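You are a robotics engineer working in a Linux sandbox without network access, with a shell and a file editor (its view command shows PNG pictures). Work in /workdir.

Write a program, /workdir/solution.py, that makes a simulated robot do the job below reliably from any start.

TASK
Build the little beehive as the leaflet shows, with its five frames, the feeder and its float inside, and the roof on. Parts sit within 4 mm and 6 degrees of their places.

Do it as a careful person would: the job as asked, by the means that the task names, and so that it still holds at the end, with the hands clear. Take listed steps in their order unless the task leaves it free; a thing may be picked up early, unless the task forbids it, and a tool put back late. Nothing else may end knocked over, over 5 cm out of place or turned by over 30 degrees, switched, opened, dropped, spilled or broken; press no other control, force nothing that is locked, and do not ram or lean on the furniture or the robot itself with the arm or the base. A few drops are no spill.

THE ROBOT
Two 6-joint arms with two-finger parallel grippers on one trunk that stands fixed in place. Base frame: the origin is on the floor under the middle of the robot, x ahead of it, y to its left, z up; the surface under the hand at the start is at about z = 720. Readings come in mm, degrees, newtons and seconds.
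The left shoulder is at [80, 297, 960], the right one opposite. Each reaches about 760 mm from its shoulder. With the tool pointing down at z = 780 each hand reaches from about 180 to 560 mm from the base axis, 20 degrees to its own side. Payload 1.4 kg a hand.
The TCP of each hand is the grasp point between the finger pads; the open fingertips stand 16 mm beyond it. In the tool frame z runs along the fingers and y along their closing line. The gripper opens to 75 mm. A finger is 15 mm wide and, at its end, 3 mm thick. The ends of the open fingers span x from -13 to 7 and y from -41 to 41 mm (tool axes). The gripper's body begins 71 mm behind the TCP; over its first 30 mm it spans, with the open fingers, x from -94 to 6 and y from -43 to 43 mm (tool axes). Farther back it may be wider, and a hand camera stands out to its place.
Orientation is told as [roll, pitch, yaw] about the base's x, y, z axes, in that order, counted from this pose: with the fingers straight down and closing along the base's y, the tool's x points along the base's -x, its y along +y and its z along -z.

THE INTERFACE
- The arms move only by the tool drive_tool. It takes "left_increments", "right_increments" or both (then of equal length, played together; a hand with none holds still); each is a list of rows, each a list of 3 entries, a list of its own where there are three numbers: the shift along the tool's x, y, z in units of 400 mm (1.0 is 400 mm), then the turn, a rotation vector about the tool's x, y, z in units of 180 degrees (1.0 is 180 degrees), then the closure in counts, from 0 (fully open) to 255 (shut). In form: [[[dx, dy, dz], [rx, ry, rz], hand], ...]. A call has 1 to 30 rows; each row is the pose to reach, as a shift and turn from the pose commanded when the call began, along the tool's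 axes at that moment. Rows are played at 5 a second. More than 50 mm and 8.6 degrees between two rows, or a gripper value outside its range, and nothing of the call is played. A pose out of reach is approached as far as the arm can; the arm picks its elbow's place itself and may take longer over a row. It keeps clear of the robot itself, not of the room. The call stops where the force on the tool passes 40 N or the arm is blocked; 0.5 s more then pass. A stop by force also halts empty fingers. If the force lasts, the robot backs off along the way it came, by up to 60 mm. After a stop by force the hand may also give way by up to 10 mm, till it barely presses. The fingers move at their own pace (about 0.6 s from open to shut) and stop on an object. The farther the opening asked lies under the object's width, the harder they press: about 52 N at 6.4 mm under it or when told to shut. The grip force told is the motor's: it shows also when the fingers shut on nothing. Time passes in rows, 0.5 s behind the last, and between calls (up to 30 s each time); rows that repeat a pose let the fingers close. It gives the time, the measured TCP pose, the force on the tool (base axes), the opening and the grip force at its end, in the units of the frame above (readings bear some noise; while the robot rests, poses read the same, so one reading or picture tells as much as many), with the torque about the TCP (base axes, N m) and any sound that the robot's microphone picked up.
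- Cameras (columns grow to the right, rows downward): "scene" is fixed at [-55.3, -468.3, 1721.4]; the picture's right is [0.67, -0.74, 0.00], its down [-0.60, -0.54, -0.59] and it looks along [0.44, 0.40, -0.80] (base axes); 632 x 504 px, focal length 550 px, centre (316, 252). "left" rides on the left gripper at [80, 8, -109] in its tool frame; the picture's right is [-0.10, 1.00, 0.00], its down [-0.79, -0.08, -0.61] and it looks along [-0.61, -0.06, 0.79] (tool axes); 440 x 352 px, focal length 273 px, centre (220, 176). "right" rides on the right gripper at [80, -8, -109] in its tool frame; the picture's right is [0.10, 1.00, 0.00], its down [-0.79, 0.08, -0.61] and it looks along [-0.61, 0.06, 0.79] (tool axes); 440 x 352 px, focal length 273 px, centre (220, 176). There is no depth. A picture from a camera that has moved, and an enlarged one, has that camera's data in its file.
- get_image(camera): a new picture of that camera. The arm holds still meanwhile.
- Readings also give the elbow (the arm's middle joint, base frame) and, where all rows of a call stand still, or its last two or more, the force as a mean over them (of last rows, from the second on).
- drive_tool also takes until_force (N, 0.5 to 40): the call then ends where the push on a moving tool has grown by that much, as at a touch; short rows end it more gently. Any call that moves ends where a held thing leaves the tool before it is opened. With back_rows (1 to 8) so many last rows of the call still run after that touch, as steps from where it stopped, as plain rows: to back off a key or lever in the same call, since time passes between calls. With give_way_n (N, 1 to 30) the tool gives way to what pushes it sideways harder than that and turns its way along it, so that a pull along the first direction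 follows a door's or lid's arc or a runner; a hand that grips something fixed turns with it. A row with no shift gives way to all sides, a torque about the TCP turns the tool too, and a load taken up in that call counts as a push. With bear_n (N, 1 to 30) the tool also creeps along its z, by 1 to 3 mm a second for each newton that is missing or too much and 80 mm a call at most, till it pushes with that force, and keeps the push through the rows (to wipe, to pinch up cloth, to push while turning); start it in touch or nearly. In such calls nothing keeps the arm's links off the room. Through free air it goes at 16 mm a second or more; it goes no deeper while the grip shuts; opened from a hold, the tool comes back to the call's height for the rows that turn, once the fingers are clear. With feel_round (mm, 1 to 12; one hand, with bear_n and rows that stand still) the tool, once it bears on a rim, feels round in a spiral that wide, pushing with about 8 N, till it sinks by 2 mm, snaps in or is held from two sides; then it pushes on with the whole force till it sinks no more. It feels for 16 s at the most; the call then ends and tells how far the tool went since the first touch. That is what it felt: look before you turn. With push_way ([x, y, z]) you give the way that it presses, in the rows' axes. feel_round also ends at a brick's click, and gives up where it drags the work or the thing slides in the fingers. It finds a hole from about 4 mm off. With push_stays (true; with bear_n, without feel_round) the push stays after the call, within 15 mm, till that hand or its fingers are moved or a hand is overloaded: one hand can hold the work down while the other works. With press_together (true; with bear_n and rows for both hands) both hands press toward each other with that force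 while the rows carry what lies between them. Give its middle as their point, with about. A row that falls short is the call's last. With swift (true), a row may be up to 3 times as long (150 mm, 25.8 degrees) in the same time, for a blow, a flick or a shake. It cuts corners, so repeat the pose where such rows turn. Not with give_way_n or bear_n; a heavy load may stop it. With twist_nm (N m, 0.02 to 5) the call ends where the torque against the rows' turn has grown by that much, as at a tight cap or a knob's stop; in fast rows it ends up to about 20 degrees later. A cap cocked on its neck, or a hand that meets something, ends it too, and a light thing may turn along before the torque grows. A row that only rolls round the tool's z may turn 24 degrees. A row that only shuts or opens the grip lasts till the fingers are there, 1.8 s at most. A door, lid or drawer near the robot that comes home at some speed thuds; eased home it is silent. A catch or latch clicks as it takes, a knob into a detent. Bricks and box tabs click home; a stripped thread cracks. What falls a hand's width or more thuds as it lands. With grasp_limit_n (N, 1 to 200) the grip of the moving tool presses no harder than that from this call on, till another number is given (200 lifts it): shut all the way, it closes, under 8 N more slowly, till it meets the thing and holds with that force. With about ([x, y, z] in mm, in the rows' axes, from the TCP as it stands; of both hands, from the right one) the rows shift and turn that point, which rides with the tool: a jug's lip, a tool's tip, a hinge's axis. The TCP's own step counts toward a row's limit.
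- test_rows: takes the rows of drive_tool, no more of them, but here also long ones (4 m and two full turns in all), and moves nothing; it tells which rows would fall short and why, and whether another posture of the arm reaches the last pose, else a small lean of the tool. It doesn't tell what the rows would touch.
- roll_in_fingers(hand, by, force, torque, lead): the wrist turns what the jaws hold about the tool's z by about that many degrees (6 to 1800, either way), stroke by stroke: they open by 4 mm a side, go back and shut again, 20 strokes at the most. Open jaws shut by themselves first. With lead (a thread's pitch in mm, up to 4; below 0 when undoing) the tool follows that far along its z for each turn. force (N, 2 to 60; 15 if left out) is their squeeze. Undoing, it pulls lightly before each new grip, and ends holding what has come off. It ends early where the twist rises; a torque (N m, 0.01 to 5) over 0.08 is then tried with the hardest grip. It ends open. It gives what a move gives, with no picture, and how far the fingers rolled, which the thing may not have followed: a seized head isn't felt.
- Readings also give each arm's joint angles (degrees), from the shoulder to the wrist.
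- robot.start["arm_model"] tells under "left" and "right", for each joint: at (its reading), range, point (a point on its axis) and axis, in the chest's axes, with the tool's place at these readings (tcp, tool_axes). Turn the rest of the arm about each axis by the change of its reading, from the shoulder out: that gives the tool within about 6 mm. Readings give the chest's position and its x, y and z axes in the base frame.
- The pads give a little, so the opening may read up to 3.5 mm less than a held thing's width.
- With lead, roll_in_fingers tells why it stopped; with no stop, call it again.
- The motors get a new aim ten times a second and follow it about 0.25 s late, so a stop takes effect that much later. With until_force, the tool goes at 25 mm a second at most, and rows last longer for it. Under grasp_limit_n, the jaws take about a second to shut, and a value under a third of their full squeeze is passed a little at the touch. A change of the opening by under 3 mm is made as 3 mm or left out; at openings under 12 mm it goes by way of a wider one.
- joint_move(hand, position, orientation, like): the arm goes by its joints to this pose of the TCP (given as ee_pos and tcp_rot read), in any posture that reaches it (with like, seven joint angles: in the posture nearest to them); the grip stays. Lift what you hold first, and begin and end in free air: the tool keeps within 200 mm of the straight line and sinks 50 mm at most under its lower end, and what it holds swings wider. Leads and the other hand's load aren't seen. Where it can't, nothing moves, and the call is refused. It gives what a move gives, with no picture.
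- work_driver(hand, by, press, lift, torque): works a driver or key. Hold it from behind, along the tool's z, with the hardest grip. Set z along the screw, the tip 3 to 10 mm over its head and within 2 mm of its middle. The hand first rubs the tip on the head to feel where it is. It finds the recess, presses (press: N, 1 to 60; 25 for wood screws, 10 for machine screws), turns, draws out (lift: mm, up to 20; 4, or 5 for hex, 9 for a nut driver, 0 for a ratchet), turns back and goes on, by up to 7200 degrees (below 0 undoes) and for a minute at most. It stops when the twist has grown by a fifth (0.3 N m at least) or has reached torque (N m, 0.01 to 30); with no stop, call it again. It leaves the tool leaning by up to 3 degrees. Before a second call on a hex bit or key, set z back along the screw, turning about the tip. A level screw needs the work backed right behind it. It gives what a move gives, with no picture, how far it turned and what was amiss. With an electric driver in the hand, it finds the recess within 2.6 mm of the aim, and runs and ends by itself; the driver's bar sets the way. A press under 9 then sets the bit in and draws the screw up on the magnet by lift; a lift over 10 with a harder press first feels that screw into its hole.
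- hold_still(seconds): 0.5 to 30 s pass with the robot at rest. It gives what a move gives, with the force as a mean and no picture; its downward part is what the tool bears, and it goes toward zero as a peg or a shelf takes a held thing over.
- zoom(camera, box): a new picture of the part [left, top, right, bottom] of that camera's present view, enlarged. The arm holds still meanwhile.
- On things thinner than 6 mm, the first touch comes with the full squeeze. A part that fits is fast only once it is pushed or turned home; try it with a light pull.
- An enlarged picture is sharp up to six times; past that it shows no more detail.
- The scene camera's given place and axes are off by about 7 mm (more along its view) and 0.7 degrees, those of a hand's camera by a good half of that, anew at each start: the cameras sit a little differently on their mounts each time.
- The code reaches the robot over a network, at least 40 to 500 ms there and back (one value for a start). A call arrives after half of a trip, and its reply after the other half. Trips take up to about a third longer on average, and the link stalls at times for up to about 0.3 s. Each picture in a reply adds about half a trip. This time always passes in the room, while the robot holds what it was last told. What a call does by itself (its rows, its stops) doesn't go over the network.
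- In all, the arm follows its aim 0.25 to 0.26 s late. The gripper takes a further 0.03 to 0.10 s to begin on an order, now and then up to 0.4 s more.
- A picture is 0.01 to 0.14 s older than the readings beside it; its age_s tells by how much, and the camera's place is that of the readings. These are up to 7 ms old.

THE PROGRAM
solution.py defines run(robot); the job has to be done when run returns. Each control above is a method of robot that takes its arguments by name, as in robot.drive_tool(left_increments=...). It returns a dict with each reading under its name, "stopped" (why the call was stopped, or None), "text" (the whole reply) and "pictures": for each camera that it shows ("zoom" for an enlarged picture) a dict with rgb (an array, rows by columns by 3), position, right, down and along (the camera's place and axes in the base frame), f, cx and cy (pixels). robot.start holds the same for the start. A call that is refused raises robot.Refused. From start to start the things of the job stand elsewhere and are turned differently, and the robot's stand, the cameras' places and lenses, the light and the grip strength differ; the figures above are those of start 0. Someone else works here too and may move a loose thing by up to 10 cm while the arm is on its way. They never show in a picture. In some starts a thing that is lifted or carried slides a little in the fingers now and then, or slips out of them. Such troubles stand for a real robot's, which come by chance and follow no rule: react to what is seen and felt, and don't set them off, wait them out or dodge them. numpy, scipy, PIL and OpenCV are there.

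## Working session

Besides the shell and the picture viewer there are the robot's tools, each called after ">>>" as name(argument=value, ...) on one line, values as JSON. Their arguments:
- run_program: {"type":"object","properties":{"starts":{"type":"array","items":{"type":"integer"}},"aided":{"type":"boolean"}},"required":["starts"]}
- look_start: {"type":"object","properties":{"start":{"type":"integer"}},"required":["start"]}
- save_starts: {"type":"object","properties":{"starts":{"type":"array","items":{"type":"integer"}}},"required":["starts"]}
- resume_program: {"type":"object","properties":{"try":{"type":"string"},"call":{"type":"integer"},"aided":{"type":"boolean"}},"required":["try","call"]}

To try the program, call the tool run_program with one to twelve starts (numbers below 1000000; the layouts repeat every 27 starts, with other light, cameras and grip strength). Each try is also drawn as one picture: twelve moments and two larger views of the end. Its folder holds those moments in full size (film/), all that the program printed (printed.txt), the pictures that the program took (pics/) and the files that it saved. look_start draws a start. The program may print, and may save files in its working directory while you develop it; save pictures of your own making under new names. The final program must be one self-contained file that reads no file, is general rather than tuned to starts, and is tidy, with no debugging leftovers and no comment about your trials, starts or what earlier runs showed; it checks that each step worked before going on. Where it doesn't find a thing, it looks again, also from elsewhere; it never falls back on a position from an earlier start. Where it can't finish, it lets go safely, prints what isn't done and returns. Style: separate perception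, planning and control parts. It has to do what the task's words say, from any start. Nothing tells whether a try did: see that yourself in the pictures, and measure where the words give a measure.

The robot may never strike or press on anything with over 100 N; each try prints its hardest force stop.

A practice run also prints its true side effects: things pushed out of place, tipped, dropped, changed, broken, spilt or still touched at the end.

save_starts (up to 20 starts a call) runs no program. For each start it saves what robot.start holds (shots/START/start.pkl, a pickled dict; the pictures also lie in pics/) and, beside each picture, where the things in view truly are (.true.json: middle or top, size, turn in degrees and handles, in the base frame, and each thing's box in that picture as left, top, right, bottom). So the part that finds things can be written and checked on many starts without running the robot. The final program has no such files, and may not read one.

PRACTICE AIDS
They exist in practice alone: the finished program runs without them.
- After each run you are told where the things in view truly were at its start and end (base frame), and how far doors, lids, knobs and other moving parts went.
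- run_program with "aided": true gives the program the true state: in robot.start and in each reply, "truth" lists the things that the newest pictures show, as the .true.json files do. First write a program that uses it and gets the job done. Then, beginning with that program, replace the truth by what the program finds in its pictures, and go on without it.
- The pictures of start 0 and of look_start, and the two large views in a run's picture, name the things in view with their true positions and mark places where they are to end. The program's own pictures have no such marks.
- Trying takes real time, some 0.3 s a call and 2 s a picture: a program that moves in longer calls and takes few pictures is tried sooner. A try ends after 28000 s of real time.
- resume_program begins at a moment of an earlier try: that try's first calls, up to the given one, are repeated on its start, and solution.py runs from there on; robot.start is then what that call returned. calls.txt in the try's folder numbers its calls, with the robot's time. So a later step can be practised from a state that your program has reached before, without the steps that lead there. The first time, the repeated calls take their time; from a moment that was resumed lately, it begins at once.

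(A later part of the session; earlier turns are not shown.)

View /workdir/v/a.png

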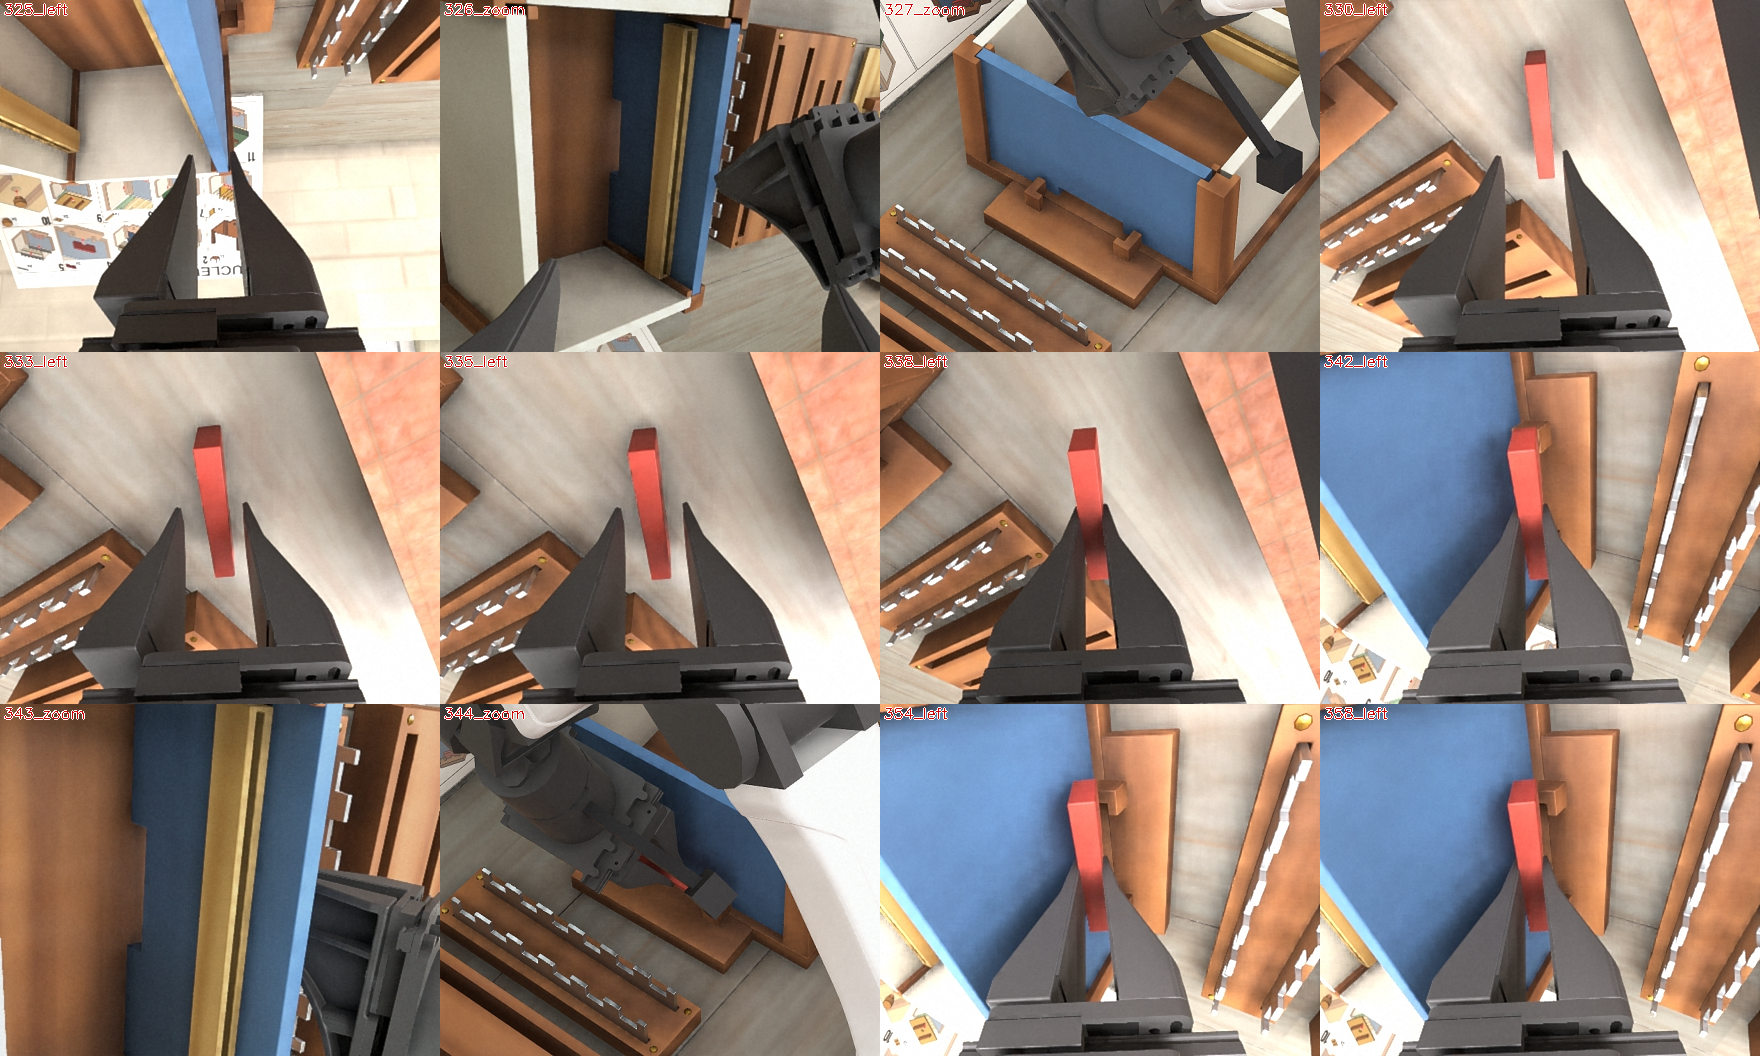

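```bash
cd /workdir; cat src/m7_steps.py; sed -n 1,140p src/m2_shapes.py
```

```text
from m6_plan import *

# ======================================================================================
# Planning 2: the leaflet's steps, and which hand takes a part how
# ======================================================================================


class Grips:
    """Ways to hold a thing, as tool poses in its axes, each with a cost in degrees of slack.

    With a skew the open hand comes in rolled and turned by that much, and the thing yields as the fingers shut.
    With slant the hand comes and leaves along its fingers, else from straight above.
    A spot marks the middle of the fingertips; with shallow, their lowest corner. Room is what the open hand must leave around it.
    """

    def __init__(self, width, opening, spots, offsets=(0,), yaws=(0, 180), leans=(-20, -10, 0, 8, 16, 24, 32, 40),
                 rolls=(0,), turns=(0,), slant=False, shallow=False, room=1.2):
        self.width, self.opening, self.shut, self.slant, self.room = width, opening, width - 1.4, slant, room
        self.held, self.open, self.costs = [], [], []
        for spot, offset, yaw, lean, roll, twist in itertools.product(spots, offsets, yaws, leans, rolls, turns):
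            place = spot @ shift(offset, 0, shallow * 6.5 * abs(np.sin(lean * DEG))) @ turn("z", yaw)
            tool = turn("y", -lean) @ DOWN @ shift(0, 0, -16)
            self.held.append(place @ tool)
            self.open.append(place @ turn("z", twist) @ turn("x", roll) @ tool)
            self.costs.append(0.06 * abs(offset) + 0.05 * abs(lean) + 0.4 * abs(roll) + 0.2 * abs(twist))
        self.held, self.open, self.costs = np.array(self.held), np.array(self.open), np.array(self.costs)

    def back(self, tool, distance):
        return tool @ shift(0, 0, -distance) if self.slant else lifted(tool, distance)


class Step:
    """A part, its place in the hive's axes, and its way in.

    The part comes down from stroke above its entry, where it is let go. Rims are the heights above the entry
    at which it meets a narrow opening, each with how exactly it must stand there; guides are the parts that make up
    that opening, and leeway (along the hive's x and y) is how much of their offset the part can make up for.
    Loose marks the hive's axes along which the guides can creep. A part that ends farther from its place than within is set in again.
    """

    def __init__(self, name, grips, place, stroke, rims, guides=(), leeway=(0, 0), entry=None, spins=(0, 180), within=3.3, loose=(0, 0, 0)):
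        self.name, self.grips, self.place, self.stroke, self.rims = name, grips, place, stroke, rims
        self.guides, self.leeway, self.loose = guides, np.array(leeway), np.array(loose)
        self.entry, self.spins, self.within = place if entry is None else entry, turn("z", spins), within

    def fitting(self):
        """For each spin and grip: whether the hand has room in the hive as built so far."""
        built = [(SHAPES["floor"], np.eye(4))] + [(SHAPES[KIND[step.name]], step.place) for step in STEPS[:STEPS.index(self)]]
        hand = hand_points(self.grips.shut)
        return np.array([[clearance(moved(self.entry @ spin @ tool, hand), built, 2) > -0.8 for tool in self.grips.held] for spin in self.spins])


def leaflet():
    across, back = turn("z", 90), turn("z", 180)
    end_wall = Grips(10, 28, [shift(0, 0, 95)], (0, -20, 20))
    long_wall = Grips(10, 28, [shift(0, 0, 96)], (0, -25, 25, -50, 50))
    steps = [Step(f"end wall {k + 1}", end_wall, shift(x, 0, FLOOR_TOP) @ across, 125, [(WALL_HEIGHT, 1)])
             for k, x in enumerate((END_WALL_X, -END_WALL_X))]
    steps += [Step("back wall", long_wall, shift(0, LONG_WALL_Y, FLOOR_TOP), 125, [(WALL_HEIGHT, 1)], spins=[0], within=2.0),
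              Step("front wall", long_wall, shift(0, -LONG_WALL_Y, FLOOR_TOP) @ back, 125, [(WALL_HEIGHT, 1)], spins=[0], within=2.0)]
    # There is no room for a finger between block and wall, so the block goes in leaning and rights itself.
    steps += [Step("entrance block", Grips(12, 32, [shift(0, 0, 21)], (0, -15, 15), leans=range(-32, 33, 8)), shift(0, -88.4, FLOOR_TOP),
                   25, [(6, 0.6)], entry=shift(0, -87.2, 26.8) @ turn("x", 26))]
    # A finger has hardly room between runner and wall, so the runner is let go just above its seat.
    runner, drop = Grips(3.8, 20, [shift(0, 0, 24)], (0, -30, 30), leans=(-16, -8, 0, 8, 16, 24, 32)), 2.5
    for k, (wall, y) in enumerate((("back wall", LONG_WALL_Y - SLOT_Y), ("front wall", SLOT_Y - LONG_WALL_Y))):
        place = shift(0, y, FLOOR_TOP + SLOT_BOTTOM)
        steps += [Step(f"runner {k + 1}", runner, place, 45, [(LEDGE_TOP - SLOT_BOTTOM - drop, 1)], [wall], (0.3, 0), lifted(place, drop))]
    hung = FLOOR_TOP + SLOT_BOTTOM + NOTCH_BOTTOM - LUG_BOTTOM
    hanging = {"stroke": 114, "rims": [(FLOOR_TOP + LEDGE_TOP - hung, 2), (10, 1)],
               "guides": ["runner 1", "runner 2"], "leeway": (0.3, 0), "loose": (1, 0, 0)}
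    frame = Grips(14, 26, [shift(0, 0, 83)], (0, -15, 15))
    steps += [Step(f"frame {k + 1}", frame, shift(30 * k - 75, 0, hung) @ across, **hanging) for k in range(5)]
    steps += [Step("feeder", Grips(22, 34, [shift(0, 0, 80)], (0, -15, 15)), shift(75, 0, hung) @ across, **hanging)]
    # The fingers don't fit into the feeder, so the float is let go with its foot just inside the mouth.
    stick = Grips(12, 32, [shift(0, 0, 6.5)], (0, -20, 20), leans=range(-32, 33, 8), shallow=True)
    steps += [Step("float", stick, shift(75, 0, hung + 4.6) @ across, 28, [], ["feeder"], (0.5, 2), shift(75, 0, hung + 90.6) @ across)]
    battens = [shift(x, 0, 16) @ across for x in (-50, 50)]
    steps += [Step("crown board", Grips(13.6, 34, battens, (0, -20, 20, -40, 40)), shift(0, 0, POST_TOP - 5), 20, [(5, 1)], within=2.2),
              Step("cork", Grips(34, 50, [shift(0, 0, 15.5)], yaws=range(0, 360, 30), leans=range(-24, 33, 8)), shift(0, 0, POST_TOP - 4.2),
                   40, [(10, 1)], ["crown board"], spins=range(0, 360, 90), within=2.8, loose=(1, 1, 0)),
              Step("roof", Grips(18, 38, [shift(0, 0, 54)]), shift(0, 0, 112.5), 52, [(23, 1.5)], ["crown board"])]
    return steps


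STEPS = leaflet()
STEP = {step.name: step for step in STEPS}
ORDER = STEPS[:-3] + STEPS[7:]  # what hangs in the hive is checked again before the crown board covers it
HOVER, LEAST_SLACK = 40.0, 2.0
SWAY = 45.0  # the hand needs room this far along a leaning part's axis, at the same height, to push the part upright

# Where the shut fingertips stand beside a runner's teeth, and the gap that they leave to them.
BESIDE_RUNNER, RUNNER_GAP = Grips(0, 0, [shift(0, y, 24) for y in (-10, 10)], (0, -30, 30, -60, 60), leans=range(-16, 33, 8)), 4.0


def tight_grips(z, offsets):
    """Grips for a thin part that stands close to something: the fingers open little, and at the last their backs graze it."""
    return [Grips(12, 20, [shift(0, 0, z)], offsets, leans=range(-30, 41, 10), rolls=(0, -6, 6, -12, 12, -18, 18),
                  slant=True, shallow=True, room=room) for room in (1.5, 0, -1.5)]


# Leans, turns and slant of the hand for a lid that lies level, and for one that leans on something.
LID_APPROACHES = ((0, 20, 35), (0, -15, 15), False), (range(-30, 46, 15), [0], True)

# Grips that need only bring a part to a better spot on the bench, the roomiest first.
ROUGH_GRIPS = {
    "entrance block": [Grips(12, 38, [shift(0, 0, 16)], (0, -28, 28), leans=range(-30, 31, 15),
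                             rolls=(0, -12, 12, -24, 24), turns=(0, -25, 25), slant=True), *tight_grips(22, (0, -14, 14, -28, 28))],
    "float": [Grips(12, 34, [shift(0, 0, 6.5)], (0, -20, 20, -38, 38), leans=range(-30, 31, 15),
                    rolls=(0, -10, 10, -18, 18), turns=(0, -25, 25), slant=True), *tight_grips(5, (0, -20, 20, -38, 38))],
    "cork": [Grips(34, 48, [shift(0, 0, 14)], yaws=range(0, 360, 15), leans=range(-32, 41, 8), rolls=(0, -10, 10), slant=True)],
    "crown board": [Grips(13.6, 30, [shift(x, 0, z) @ turn("z", 90) for x in (-50, 50) for z in (17, 21)], (0, -45, 45), leans=leans,
                          rolls=(0, -13, 13, -26, 26), turns=turns, slant=slant) for leans, turns, slant in LID_APPROACHES],
    "roof": [Grips(18, 38, [shift(0, 0, z) for z in (55, 59)], leans=leans, rolls=(0, -10, 10, -20, 20), turns=turns, slant=slant)
             for leans, turns, slant in LID_APPROACHES],
}


def turning_grips(width, x, z, roll, yaws=(0, 180), turns=(0, -25, 25)):
    """Grips near the edge of a toppled part that stays on top; the hand leans one way to take it, the other way to set it down."""
    return Grips(width, width + 22, [shift(x, 0, z)], yaws=yaws, leans=range(-55, 56, 5), rolls=(0, -roll, roll), turns=turns,
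                 slant=True, shallow=True)


TURNING_GRIPS = {
    SHAPES["cork leaning"]: turning_grips(34, 0, 12.5, 12),
    SHAPES["cork on its side"]: turning_grips(34, 3.5, 11, 12),
    SHAPES["cork upside down"]: turning_grips(24, 0, 15, 8, range(0, 360, 30), [0]),
    SHAPES["entrance block on end"]: turning_grips(12, 2, 58, 12),
    SHAPES["entrance block upside down"]: turning_grips(12, 22, 13, 20),
    SHAPES["entrance block on its side"]: turning_grips(30, 24, 4.5, 6),
}


def slack_over(arm, tools, rise):
    """The slack that an arm has both at these tool poses and so far above them."""
    return np.minimum(arm.slack(tools), arm.slack(lifted(tools, rise)))


def slack_at(arm, entries, grasps, stroke, up=UP):
    """The slack that an arm has both at a part's entry and at the start of its stroke, which runs along this axis of the part."""
    return np.minimum(arm.slack(entries @ grasps), arm.slack(entries @ shift(*stroke * up) @ grasps))


def ease(slack):
    """How easy a move is; slack beyond a dozen degrees adds little."""
    return np.minimum(slack, 12 + 0.2 * (slack - 12))


def grasps_at_hand(belief, thing, grips, gone=()):
    """For each hand that reaches the thing as it lies: which of the grips it can take, their slack and their cost."""
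    for side, arm in belief.arms.items():
        tools = thing.pose @ grips.open
        slack = np.minimum(arm.slack(tools), arm.slack(grips.back(tools, HOVER)))
        cramped = thing.parent is not None and arm.slack(lifted(tools, thing.shape.bounds[1, 2] + 15)) < LEAST_SLACK
        space = Space(belief, side, grips.opening, ignore=gone).alone()
        ranked = [k for k in np.argsort(grips.costs - ease(slack)) if slack[k] > LEAST_SLACK]
        clear = (k for k in ranked if all(space.room(grips.back(tools[k], distance), 3) > grips.room for distance in (0, HOVER, HOVER / 2)))
        free = list(itertools.islice(clear, 200))
        if free:
            yield side, np.array(free), slack[free], (grips.costs + 2.0 * cramped)[free]


def rough_grips(belief, thing, gone=()):
    """Those sets of a part's rough grips of which a hand can take any."""
    return (grips for grips in ROUGH_GRIPS[thing.name] if any(grasps_at_hand(belief, thing, grips, gone)))


class Transfer:
    """A hand, its grip of a part, how it steps aside in lifting, which target it goes to, and the tool's way there."""

    def __init__(self, side, grips, grip, sidestep=np.eye(4), target=0, way=()):
        self.side, self.grips, self.grip, self.sidestep, self.target, self.way = side, grips, grip, sidestep, target, way
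        self.open, self.held = grips.open[grip], grips.held[grip]


def repeats(failed, side, tool):
    """The cost of a grip for being like those of the failed transfers."""
    return sum(6.0 * (plan.side == side and gap(plan.open, tool)[1] < 13) for plan in failed)


def sidestep_for(belief, thing):
    """The least shift that takes a part, raised a little, out from under the platform."""
    skin = moved(lifted(thing.pose, 10), SKIN[thing.shape])
    others = [(other.shape, other.pose) for other in belief.known() if other is not thing]
    for far, bearing in itertools.product((0, 20, 40, 60, 85), (0, 45, -45, 90, -90)):
        offset = far * np.array([np.cos(bearing * DEG), np.sin(bearing * DEG), 0])
        if clearance(skin + offset + [0, 0, 90], TRUNK, 12) > 10 and (not far or clearance(skin + offset, others, 8) > 6):
            return shift(*offset)
    return np.eye(4)


def way_off(tool):
    """How the opened fingers are drawn off a part."""
    back = tool @ shift(0, 0, -10)
    return back, lifted(back, HOVER - 10)


def has_room(belief, side, thing, grips, goal, sway):
    """Whether the hand fits where it lets a part go, if only just in the hive, and can leave."""
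    tight = Space(belief, side, grips.shut, ignore=belief.family(thing)).alone()
    wide = Space(belief, side, grips.opening, ignore=belief.family(thing) + belief.family(belief.things["floor"])).alone()
    return all(tight.room(tool, 3) > -1.3 and all(wide.room(T, 6) > 4 for T in (lifted(tool, 5), *way_off(tool)))
               for tool in [goal] + [shift(*sway) @ goal] * bool(np.abs(sway).max() > 5))


def plan_transfer(belief, thing, grips, targets, target_costs, stroke, failed, suits=lambda target: True, up=UP):
    """The easiest way to bring a thing down onto one of these poses (base frame) that suits, unlike the failed ways; or None."""
    options = []
    for side, free, slack, costs in grasps_at_hand(belief, thing, grips):
        costs = costs + [repeats(failed, side, tool) for tool in grips.open[free]]
        both = np.minimum(slack, slack_at(belief.arms[side], targets[:, None], grips.held[free], stroke, up))
        merit = np.where(both > LEAST_SLACK, ease(both) - costs - target_costs[:, None], -np.inf)
        options += [(merit[target, k], side, free[k], target) for target in range(len(targets))
                    for k in np.argsort(-merit[target])[:max(3, 200 // len(targets))] if merit[target, k] > -np.inf]
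    sidestep = sidestep_for(belief, thing)
    for _, side, grip, target in sorted(options, key=lambda option: -option[0])[:500]:
        start, goal = thing.pose @ grips.open[grip], targets[target] @ grips.held[grip]
        raised, hover = sidestep @ grips.back(start, HOVER), targets[target] @ shift(*stroke * up) @ grips.held[grip]
        sway = SWAY * targets[target, :2, :3] @ up
        if belief.arms[side].slack(raised) > 0 and has_room(belief, side, thing, grips, goal, sway) and suits(target):
            way = Space(belief, side, grips.width, thing, grips.held[grip]).alone().route(raised, hover)
            if way is not None:
                return Transfer(side, grips, grip, sidestep, target, [start, raised] + way + [goal])
    return None
from m1_base import *

# ======================================================================================
# Shapes of the kit and of the robot: unions of boxes. A part's origin is the middle of its
# foot, x runs along it, z is up. The hive's front is its -y side.
# ======================================================================================

# Colour of a top and of a side face as (red - green, blue - green, brightness), all logarithmic
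# and counted from the table's colour, and the spread of the first two.
MATERIALS = {
    "table": ((0, 0, 0), (0, 0, -0.5), 0.045),
    "white": ((-0.04, 0.03, 0.33), (0, -0.02, -0.22), 0.05),
    "blue": ((-0.35, 0.34, -0.19), (-0.28, 0.30, -0.67), 0.08),
    "wood": ((0.31, -0.23, -0.35), (0.34, -0.28, -0.72), 0.06),
    "pine": ((0.15, -0.35, 0.07), (0.19, -0.39, -0.54), 0.065),
    "cork": ((0.21, -0.31, 0.0), (0.24, -0.35, -0.55), 0.065),
    "comb": ((0.33, -0.84, -1.0), (0.33, -0.84, -1.3), 0.16),
    "green": ((-0.52, -0.30, -0.26), (-0.49, -0.38, -1.04), 0.11),
    "felt": ((-0.26, -0.11, -0.41), (-0.25, -0.11, -0.56), 0.055),
    "red": ((0.74, -0.05, -0.25), (0.75, -0.09, -0.65), 0.11),
    "steel": ((-0.05, 0.08, 0.1), (0.10, -0.07, -0.7), 0.13),
    "paint": ((-0.05, 0.11, -0.6), (-0.05, 0.11, -1.1), 0.07),
    "robot": ((-0.05, 0.09, -0.8), (-0.05, 0.09, -1.1), 0.07),
}
MATERIAL = {name: k for k, name in enumerate(MATERIALS)}
COLOUR = np.array([m[:2] for m in MATERIALS.values()], np.float32)
COLOUR_SPREAD = np.array([m[2] for m in MATERIALS.values()], np.float32)
SAMPLE_STEP = 1.5


class Shape:
    """Boxes, and samples of the edges that a camera can see on them."""

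    def __init__(self, boxes, lines=None):
        spans = np.array([b[:3] for b in boxes], float)
        self.low, self.high = spans.min(2), spans.max(2)
        self.material = np.array([MATERIAL[b[3]] for b in boxes])
        self._enclose(np.r_[self.low, self.high])
        runs = list(self._box_edges()) if lines is None else [self._line(*line) for line in lines]
        runs = [run for run in runs if len(run[0])]
        self.points = np.concatenate([run[0] for run in runs] + [np.zeros((0, 3))])
        self.along = np.concatenate([np.tile(run[1], (len(run[0]), 1)) for run in runs] + [np.zeros((0, 3))])
        self.edge = np.repeat(np.arange(len(runs)), [len(run[0]) for run in runs]).astype(int)

    def _enclose(self, points):
        self.bounds = np.array([points.min(0), points.max(0)])
        self.middle = self.bounds.mean(0)
        self.corners = np.array(list(itertools.product(*self.bounds.T)))

    @staticmethod
    def _line(a, b):
        a, b = np.array(a, float), np.array(b, float)
        length = np.linalg.norm(b - a)
        count = max(1, round(length / SAMPLE_STEP))
        return a + np.outer((np.arange(count) + 0.5) / count, b - a), (b - a) / length

    def _box_edges(self):
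        """The stretches of the boxes' edges where the surface of the union bends."""
        for low, high in zip(self.low, self.high):
            for axis, su, sv in itertools.product(range(3), (-1, 1), (-1, 1)):
                u, v = np.eye(3)[(axis + 1) % 3] * su, np.eye(3)[(axis + 2) % 3] * sv
                start = np.where(u + v > 0, high, low)
                points, along = self._line(start, np.where(np.arange(3) == axis, high, start))
                beside, other, across = (self.distance(points + 0.05 * d) <= 0 for d in (u - v, v - u, u + v))
                convex, concave = ~(beside | other | across), across & (beside != other)
                rounding = 0.15 * (u + v) * convex[:, None]
                yield (points - rounding)[convex | concave], along

    def distance(self, points):
        """Distance of points from the shape, below zero inside."""
        out = np.maximum(self.low - points[:, None], points[:, None] - self.high)
        return (np.linalg.norm(np.maximum(out, 0), axis=2) + np.minimum(out.max(2), 0)).min(1)

    def boxed(self, T):
        """The shape that holds the boxes and its pose, if this one has pose T."""
        return self, T


class Toppled(Shape):
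    """A former shape, turned by a yaw and tipped over onto the bench with its top toward +x; axes are its former ones."""

    def __init__(self, former, tilt, yaw=0):
        T = turn("y", tilt) @ turn("z", yaw)
        self._enclose(moved(T, former.points))
        self.former, self.axes = former, shift(*-self.middle[:2], -self.bounds[0, 2]) @ T
        self.points, self.along = moved(self.axes, former.points), former.along @ T[:3, :3].T
        self.edge, self.material = former.edge, former.material
        self._enclose(self.points)

    def distance(self, points):
        return self.former.distance(moved(inv(self.axes), points))

    def boxed(self, T):
        return self.former.boxed(T @ self.axes)


def block(half_x, half_y, z, material):
    return [((-half_x, half_x), (-half_y, half_y), z, material)]


def mirrored(boxes, axes):
    for axis in axes:
        k = "xy".index(axis)
        boxes = boxes + [b[:k] + ((-b[k][0], -b[k][1]),) + b[k + 1:] for b in boxes]
    return boxes


def ring(radius, z, sides=24):
    rim = moved_ring(radius, z, sides)
    return list(zip(rim, np.roll(rim, 1, axis=0)))


def moved_ring(radius, z, sides):
    return turn("z", np.arange(sides) * 360 / sides)[:, :3] @ [radius, 0, z, 1]


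def disc(radius, z, material):
    return [b for a in np.arange(9, 90, 12) * DEG for b in block(radius * np.cos(a), radius * np.sin(a), z, material)]


FLOOR_TOP, POST_TOP, WALL_HEIGHT = 14.7, 129.7, 115.0
END_WALL_X, LONG_WALL_Y, SLOT_Y = 106.3, 76.3, 12.05
LEDGE_TOP, SLOT_BOTTOM, NOTCH_BOTTOM, LUG_BOTTOM = 87.9, 78.2, 20.0, 85.5


def floor_boxes():
    z = (FLOOR_TOP, POST_TOP)
    post = [((101.3, 117), (71.3, 87), z, "wood"), ((95.4, 101.3), (81.7, 87), z, "wood"),
            ((111.7, 117), (65.4, 71.3), z, "wood"), ((95.4, 100.7), (65.4, 70.7), z, "wood")]
    holder = [((40.6, 47.9), (-101, -83.5), (FLOOR_TOP, 30.3), "wood"),
              ((34.3, 40.6), (-101, -95.9), (FLOOR_TOP, 30.3), "wood")]
    landing = [((-70, 70), (-125.2, -87), (0, FLOOR_TOP), "wood")]
    return block(117, 87, (0, FLOOR_TOP), "wood") + landing + mirrored(post, "xy") + mirrored(holder, "x")


def long_wall_boxes(material):
    z = (67.9, LEDGE_TOP)
    ledge = [((-92.5, 92.5), (-9.9, -5), z, "pine"), ((-92.5, 92.5), (-18, -14.2), z, "pine"),
             ((-90.7, 90.7), (-14.2, -9.9), (z[0], SLOT_BOTTOM), "pine")]
    return block(99, 5, (0, WALL_HEIGHT), material) + ledge + mirrored([((90.7, 92.5), (-14.2, -9.9), z, "pine")], "x")
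```

```bash
cd /workdir/dev; export OMP_NUM_THREADS=1; timeout 280 python3 t50.py 2>&1 | head -24; timeout 250 python3 t51.py 2>&1 | tail -20
```

```text
0 moved entrance block 1 0.39/42 -> 0.81/43
0 moved entrance block 1 0.64/44 -> 0.86/43
0 moved entrance block 1 0.60/57 -> 0.84/57
0 moved floor 1 0.59/879 -> 0.86/857
0 moved entrance block 1 0.57/59 -> 0.81/56
0 moved entrance block 1 0.37/47 -> 0.79/43
0 moved floor 1 0.36/923 -> 0.85/905
0 moved entrance block 1 0.51/41 -> 0.74/39
0 moved entrance block 1 0.55/39 -> 0.82/31
0 moved floor 1 0.40/919 -> 0.85/891
0 moved floor 1 0.23/936 -> 0.85/915
0 moved floor 1 0.68/851 -> 0.84/861
0 moved floor 1 0.32/858 -> 0.83/853
floor [410.64  42.12] -178.0407033661142 (np.float64(0.8493960655474418), np.float64(1943.0))
330 (np.float64(0.8629918904224844), np.float64(59.0)) [255.83 223.26 719.99] -117.62211105121318
333 (np.float64(0.7735450453310789), np.float64(73.0)) [255.96 223.24 719.97] -117.69056428352515
335 (np.float64(0.8359432177643081), np.float64(71.0)) [255.98 223.3  719.95] -117.71239445584122
held [[ 1.   -0.01  0.    0.6 ]
 [-0.01 -1.   -0.    0.29]
 [ 0.    0.   -1.   34.27]
 [ 0.    0.    0.    1.  ]]
342 vs entry [13.9 -4.2 22.1] [-0.6 -0.2 -1.3] in hand [0.2 0.2 0.3] [-0.  -0.  -0.2] block 0.82/44 0.00/0 0.94/1 hive 0.85 [412.9  42.3] -177.8
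346 vs entry [14.7  3.3  7. ] [-0.4 -1.  -1.3] in hand [0.1 0.2 0.1] [-0.1 -0.  -0.3] block 0.82/43 0.00/0 0.00/0 hive 0.82 [412.8  42.3] -177.8
350 vs entry [14.7  4.1  7.6] [-0.3 -0.3 -1.1] in hand [0.1 0.1 0.1] [-0.2 -0.  -0.3] block 0.82/42 0.00/0 0.00/0 hive 0.83 [412.8  42.3] -177.8
0 moved entrance block 1 0.64/58 -> 0.86/59
0 moved entrance block 1 0.60/65 -> 0.86/60
0 moved entrance block 1 0.53/66 -> 0.87/59
lm/00_0s.png [330.8 243. ] [319 235  25  17 178]
m/01_36s.png [332.3 242.3] [320 235  24  15 141]
m/02_78s.png [332.5 242.3] [320 235  24  15 143]
/03_112s.png [332.4 242.2] [320 235  24  15 144]
/04_173s.png [330.5 242.9] [319 235  25  17 165]
/05_252s.png [332.4 242.3] [320 235  24  15 144]
/06_316s.png [332.3 242.3] [320 235  24  15 144]
/07_436s.png [332.5 242.3] [320 235  24  15 143]
-20 0.86/59 0.1 | 0.78/72 0.1 | 0.84/72 0.0 | held 0.88/44 0.8 | 0.83/43 0.5
-14.5 0.87/59 0.2 | 0.77/72 0.1 | 0.84/71 0.1 | held 0.88/44 0.8 | 0.83/44 0.5
-10 0.86/59 0.1 | 0.78/72 0.1 | 0.84/71 0.0 | held 0.88/44 0.8 | 0.83/44 0.5
-6 0.87/59 -0.0 | 0.78/72 -0.0 | 0.84/71 -0.1 | held 0.88/44 0.8 | 0.83/44 0.5
0 0.86/59 0.2 | 0.77/73 0.1 | 0.84/71 0.1 | held 0.88/45 0.8 | 0.83/44 0.5
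6 0.87/59 0.3 | 0.78/72 0.3 | 0.84/71 0.2 | held 0.88/45 0.8 | 0.83/44 0.5
10 0.74/63 4.9 | 0.62/70 4.9 | 0.65/72 5.1 | held 0.83/47 0.3 | 0.82/44 0.4
14.5 0.86/60 0.2 | 0.77/72 0.1 | 0.84/71 0.1 | held 0.87/44 0.8 | 0.83/44 0.5
20 0.87/59 0.2 | 0.78/72 0.2 | 0.84/71 0.1 | held 0.88/45 0.8 | 0.83/44 0.5
```

```bash
cd /workdir; cat src/m5_search.py
```

```text
from m4_track import *

# ======================================================================================
# Perception 3: taking pictures, and searching them for things whose place isn't known
# ======================================================================================


def table_colour(picture):
    """The colour of the commonest light pixels that are a little warmer than the robot's grey."""
    pixels = picture.pixels(4).reshape(-1, 2)
    greys = picture.colours(pixels)[picture.cast(picture.robot + TRUNK[:1], pixels)[1] >= 0, :2]
    hue = np.median(np.r_[greys, [(0.04, -0.05)]], axis=0) + (0.03, -0.07)
    colours = colour_features(cv2.GaussianBlur(picture.rgb, (0, 0), 1.5)).reshape(-1, 3)
    colours = colours[colours[:, 2] > np.percentile(colours[:, 2], 35)]
    for radius in (0.1, 0.06, 0.04):
        distance = np.linalg.norm(colours[:, :2] - hue, axis=1)
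        near = colours[distance <= max(radius, np.percentile(distance, 2))]
        hue = np.median(near[:, :2], axis=0)
    return np.median(near, axis=0)


def within_work(spots):
    return (spots[..., 0] > 140) & (spots[..., 0] < 720) & (np.abs(spots[..., 1]) < 950)


class Search:
    """Looks for a group of shapes on the table by comparing drawings of it with a picture's colours."""

    def __init__(self, picture, group, known):
        self.picture, self.group = picture, group
        corners = np.concatenate([moved(T, shape.corners) for shape, T in group])
        self.corners = np.array(list(itertools.product(*zip(corners.min(0), corners.max(0)))))
        self.middle, self.length = self.corners.mean(0), np.ptp(corners, axis=0).max()
        axis = picture.rays(picture.size[None] / 2)[0]
        self.scale = picture.focal * max(-axis[2], 0.5) / (picture.camera.pose[2, 3] - TABLE)
        self.spacing = int(np.clip(self.length * self.scale / 45, 1, 8))
        small = picture.shrunk(self.spacing)
        colours = colour_features(cv2.GaussianBlur(small.rgb, (0, 0), 0.5)) - picture.table_colour
        coarse = max(1, 4 // self.spacing)
        pixels = small.pixels(coarse)
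        covered = small.cast(known, pixels.reshape(-1, 2))[1].reshape(pixels.shape[:2]) >= 0
        covered = cv2.resize(covered.astype(np.uint8), tuple(small.size), interpolation=cv2.INTER_NEAREST)
        self.free = 1 - cv2.dilate(covered, np.ones((3, 3))).astype(np.float32)
        table = likeness(colours, MATERIAL["table"])
        self.foreign = (1 - table) * self.free
        materials = {m for shape, _ in group for m in shape.material} - {MATERIAL["white"]}  # white is too like the table
        self.evidence = {m: (2 * likeness(colours, m) - 1 - table) * self.free for m in materials}
        self.alike = np.maximum(np.max(list(self.evidence.values()), axis=0), 0)
        self.small = small

    def _spot(self, uv):
        """The place at the group's middle height that shows at these pixels."""
        origin, rays = self.small.camera.pose[:3, 3], self.small.rays(uv)
        return origin + rays * ((TABLE + self.middle[2] - origin[2]) / np.minimum(rays[:, 2:], -0.05))

    def seeds(self, material, count):
        """Places with much of this material around them."""
        width = self.length * self.scale / self.spacing
        heat = cv2.GaussianBlur(np.maximum(self.evidence[material], 0), (0, 0), width / 7).ravel()
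        spots = self._spot(self.small.pixels(1).reshape(-1, 2))
        heat = heat * within_work(spots)
        for _ in range(count):
            if heat.max() < 0.06:
                return
            spot = spots[heat.argmax()]
            heat = heat * (np.linalg.norm(spots - spot, axis=1) > max(0.45 * self.length, 25))
            yield spot

    def _pose(self, spot, yaw):
        return on_table(*spot[:2], yaw) @ shift(-self.middle[0], -self.middle[1], 0)

    def compare(self, spot, yaw, leeway):
        """Score, best place within leeway (a share of the length), and the share of the group in view."""
        T = self._pose(spot, yaw)
        outline = self.small.project(moved(T, self.corners))[0]
        low, high = np.floor(outline.min(0)).astype(int) - 6, np.ceil(outline.max(0)).astype(int) + 6
        if (high - low).max() > 200:
            return -np.inf, spot, 0.0
        pixels = self.small.pixels(1, low, high)
        _, owner, material, _ = self.small.cast([(shape, T @ local) for shape, local in self.group], pixels.reshape(-1, 2))
        inside, material = (owner >= 0).reshape(pixels.shape[:2]), material.reshape(pixels.shape[:2])
        around = (cv2.dilate(inside.astype(np.uint8), np.ones((5, 5))) > 0) & ~inside
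        reach = max(1, int(leeway * (high - low).max()))
        window = self.small.pixels(1, low - reach, high + reach).astype(np.float32) - 0.5

        def total(image, mask):
            return cv2.matchTemplate(cv2.remap(image, window, None, cv2.INTER_NEAREST), mask.astype(np.float32), cv2.TM_CCORR)

        score = sum(total(image, inside & (material == m)) for m, image in self.evidence.items()) - 0.7 * total(self.alike, around)
        if self.length < 100:
            farther = cv2.dilate(inside.astype(np.uint8), np.ones((11, 11))) > (inside | around)
            score -= total(self.foreign, farther) * inside.sum() / max(farther.sum(), 1)
        row, column = np.unravel_index(score.argmax(), score.shape)
        found = self._spot(self.small.project(spot)[0][None] + [column - reach, row - reach])[0]
        telling = inside & (material != MATERIAL["white"])
        area = max(telling.sum(), 1)
        return score.max() / area, found, total(self.free, telling)[row, column] / area

    def best_near(self, spot, yaws):
        """Score, share in view and pose of the best fit near this place, for each good yaw."""
        results = sorted(((*self.compare(spot, yaw, 0.3), yaw) for yaw in yaws), key=lambda r: -r[0])
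        for _, spot, _, yaw in results[:3]:
            for turn_by in (5, 2.5) if len(yaws) > 1 else (0, 0):
                score, spot, share, yaw = max(((*self.compare(spot, a, 0.08), a) for a in {yaw - turn_by, yaw, yaw + turn_by}), key=lambda r: r[0])
            yield score, share, self._pose(spot, yaw)


# For the search: a thing's telling material and the yaws that look different. A thing is sought
# only when those of the stages before it are found, since it could be mistaken for a part of them.
LOOKS = {
    "wall rack": ("blue", [0]), "frame rack": ("pine", [0]), "floor": ("wood", range(0, 360, 15)),
    "roof": ("felt", range(0, 180, 15)), "runner rack": ("wood", [0]), "crown board": ("pine", range(0, 180, 15)),
    "entrance block": ("red", range(0, 180, 15)), "float": ("pine", range(0, 180, 10)), "cork": ("cork", [0]),
}
STAGES = (("wall rack", "frame rack", "floor"), ("roof", "runner rack", "crown board"), SMALL)


def surrounds(thing, margin):
    """Points that enclose a thing with a margin."""
    return np.concatenate([thing.corners + margin * np.array(way) for way in ((1, 1, 0), (-1, -1, 0), (1, -1, -1), (-1, 1, 0))])


class Eyes:
    # How far a thing may have gone unnoticed and still be followed: on the table, and in the fingers.
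    NUDGE, SLIP = spread((7, 7, 0), (0, 0, 4)), spread((6, 0.2, 6), (0.3, 7, 0.3))
    LEVEL = spread((0, 0, 0.1), (0.03, 0.03, 0))
    ALONG_AXES = [shift(*far * way) for far in (-84, -62, -40, -20, 20, 40, 62, 84) for way in np.eye(2)]

    def __init__(self, robot, belief):
        self.robot, self.belief = robot, belief
        self.lenses = robot.start["pictures"]
        self.table_colours = dict.fromkeys(self.lenses, 0.0)
        for name, lens in self.lenses.items():
            self.table_colours[name] = table_colour(self.picture_from(name, lens))

    def picture_from(self, name, data):
        lens = data["f"], (data["cx"], data["cy"])
        return Picture(self.belief.cameras[name], data["rgb"], *lens, self.table_colours[name], self.belief.robot_shapes())

    def take(self, name, around=None):
        """A picture, enlarged as far as these points still show in it."""
        whole = self.picture_from(name, self.lenses[name])
        if around is not None:
            uv = np.clip(whole.project(around)[0], 0, whole.size)
            share = max(((np.ptp(uv, axis=0) + 12) / whole.size).max(), 1 / 5)
            if share < 0.85:
                low = np.clip((uv.min(0) + uv.max(0) - whole.size * share) / 2, 0, whole.size * (1 - share))
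                box = [float(edge) for edge in (*low, *(low + whole.size * share))]
                return self.picture_from(name, self.robot.zoom(camera=name, box=box)["pictures"]["zoom"])
        return self.picture_from(name, self.robot.get_image(camera=name)["pictures"][name])

    def _fit(self, pictures):
        """Fits the pictures; things that don't show where they are believed to be get no say."""
        before = self.belief.snapshot()
        fit = Fit(self.belief, pictures)
        doubtful = fit.found.sum(0) < 0.3 * fit.count.sum(0)
        if fit.count[:, doubtful].sum() <= 12:
            return fit
        self.belief.restore(before)
        return Fit(self.belief, pictures, list(itertools.compress(fit.things, doubtful)))

    def loosen(self, thing, share):
        """Allows for a share of a nudge or, if the thing is held, of a slip."""
        if isinstance(thing.parent, ArmModel):
            self.belief.loosen(thing, share * self.SLIP, inv(thing.local) @ shift(0, 0, 8))
        elif thing.parent is None:
            self.belief.loosen(thing, share * self.NUDGE)

    def _fit_moved(self, pictures, thing, before, local):
        """Fits the pictures anew with a thing at about this pose; gives the fit and the belief before and after it."""
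        self.belief.restore(before)
        thing.local = local
        self.loosen(thing, 1.0)
        loosened = self.belief.snapshot()
        return self._fit(pictures), loosened, self.belief.snapshot()

    def explain(self, pictures, shaky=()):
        """Corrects the belief by pictures; a shaky thing is taken to have moved if that explains them clearly better.

        A thing on the bench that has gone far along one of its axes still matches by some edges, so it is tried along them too.
        """
        before = self.belief.snapshot()
        sight = self._fit(pictures)
        for thing, (poor, offsets) in itertools.product(shaky, ((0.72, [np.eye(4)]), (0.66, self.ALONG_AXES))):
            family, local, after = self.belief.family(thing), thing.local, self.belief.snapshot()
            share, count = sight.seen(family)
            if count < 10 or share >= poor or (len(offsets) > 1 and not (thing.parent is None and share > 0.3)):
                continue
            trials = [self._fit_moved(pictures, thing, before, local @ offset) for offset in offsets]
            other, loosened, fitted = max(trials, key=lambda trial: trial[0].evidence(family))
            if other.shows(family) and other.seen(family)[0] > share + 0.12 + 3 / count and other.seen(family)[1] > 0.6 * count:
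                log("moved", thing.name, len(offsets), "%.2f/%d ->" % (share, count), "%.2f/%d" % other.seen(family))
                sight, before, after = other, loosened, fitted
            self.belief.restore(after)
        return sight

    def settle_front(self, picture, thing):
        """Turns a nearly symmetric thing round if the picture suits that better."""
        before, results = self.belief.snapshot(), []
        for _ in range(2):
            trial = self.belief.snapshot()
            results.append(self._fit([picture]).evidence([thing]))
            self.belief.restore(trial)
            self.belief.reframe(thing, thing.shape, turn("z", 180))
        self.belief.restore(before)
        log("front", np.array(results))
        if results[1] > results[0] + 5:
            self.belief.reframe(thing, thing.shape, turn("z", 180))

    def choose(self, pictures, thing, guesses, least=0.42):
        """Sets a thing at the guess (parent, local pose, deviations) that the pictures bear out best, the first if in doubt.

        Tells whether it shows there, by this share of its edges at least, and whether it is clearly at none of the later guesses.
        """
        before, results = self.belief.snapshot(), []
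        for k, guess in enumerate(guesses):
            self.belief.restore(before)
            self.belief.put(thing, *guess)
            fit = self._fit(pictures)
            share, count = fit.seen([thing])
            singles = [fit.seen([thing], single) for single in range(len(pictures))]
            share = min([share] + [part + 0.25 for part, samples in singles if samples >= 30])  # no picture may flatly deny it
            results.append(((share - 0.4) * count * (0.85 if k else 1) - 2 * (k > 0), share, count, self.belief.snapshot()))
        log("choose", thing.name, *["%.2f/%d" % r[1:3] for r in results])
        _, share, count, best = max(results, key=lambda result: result[0])
        self.belief.restore(best)
        return share > least and count >= 10, all(share < 0.42 and count >= 10 for _, share, count, _ in results[1:])

    def measure_platform(self):
        """Only the fixed camera sees the edge of the robot's platform clearly enough."""
        platform = self.belief.things["platform"]
        platform.shape = PLATFORM_EDGE
        self.look("scene")
        platform.shape = PLATFORM

    def look(self, name, shaky=()):
        return self.explain([self.take(name)], shaky)

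    def _try_pose(self, picture, thing, pose):
        """Sets a thing on the table, on the line of sight to this pose, and fits the picture."""
        self.belief.put(thing, None, pose, spread((40, 40, 0), (0, 0, 0.1 if thing.name in RACKS else 4)) + self.LEVEL)
        frame = shift(*thing.shape.middle)
        frame[:3, :3] = pose[:3, :3].T @ picture.camera.pose[:3, :3]
        self.belief.observe(thing, picture.camera, inv(picture.camera.pose) @ pose, spread((4, 4, np.inf), np.inf), frame)
        return Fit(self.belief, [picture])

    def _guesses(self, picture, thing, shape):
        """The best few poses, with their scores, at which a picture shows the colours of a thing that has this shape."""
        material, yaws = LOOKS[thing.name]
        group = [(shape if member is thing else member.shape, inv(thing.pose) @ member.pose) for member in self.belief.family(thing)]
        search = Search(picture, group, [(other.shape, other.pose) for other in self.belief.known()] + self.belief.robot_shapes())
        guesses = [guess for spot in search.seeds(MATERIAL[material], 4)
                   for guess in search.best_near(spot, range(0, 360, 15) if isinstance(shape, Toppled) else yaws)]
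        guesses = [(score, shape, pose) for score, share, pose in guesses if share > 0.6 and score > 0.25 * share and within_work(pose[:3, 3])]
        return sorted(guesses, key=lambda guess: -guess[0])[:4]

    def find(self, picture, thing):
        """Searches a picture for a lost thing; puts it where it shows, if its edges bear that out."""
        family = self.belief.family(thing)
        shapes = [shape for name, shape in SHAPES.items() if name.startswith(thing.name)] if thing.fallen else [thing.shape]
        guesses = [guess for shape in shapes for guess in self._guesses(picture, thing, shape)]
        if len(family) > 1 and thing.name not in RACKS:
            guesses.append((0.3, thing.shape, thing.pose))  # the hive may only have been hidden
        before = best = self.belief.snapshot()
        best_rating = 0
        for score, shape, pose in guesses:
            self.belief.restore(before)
            thing.shape = shape
            support, count = self._try_pose(picture, thing, pose).seen(family)
            log("rest", thing.name, shape.bounds[1].round(), "%.2f %.2f/%d" % (score, support, count), tw(thing.local)) if thing.fallen else None
            if support > 0.55 and count >= 8 and support + score > best_rating:
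                best, best_rating = self.belief.snapshot(), support + score
        self.belief.restore(best)
        return not thing.lost
```

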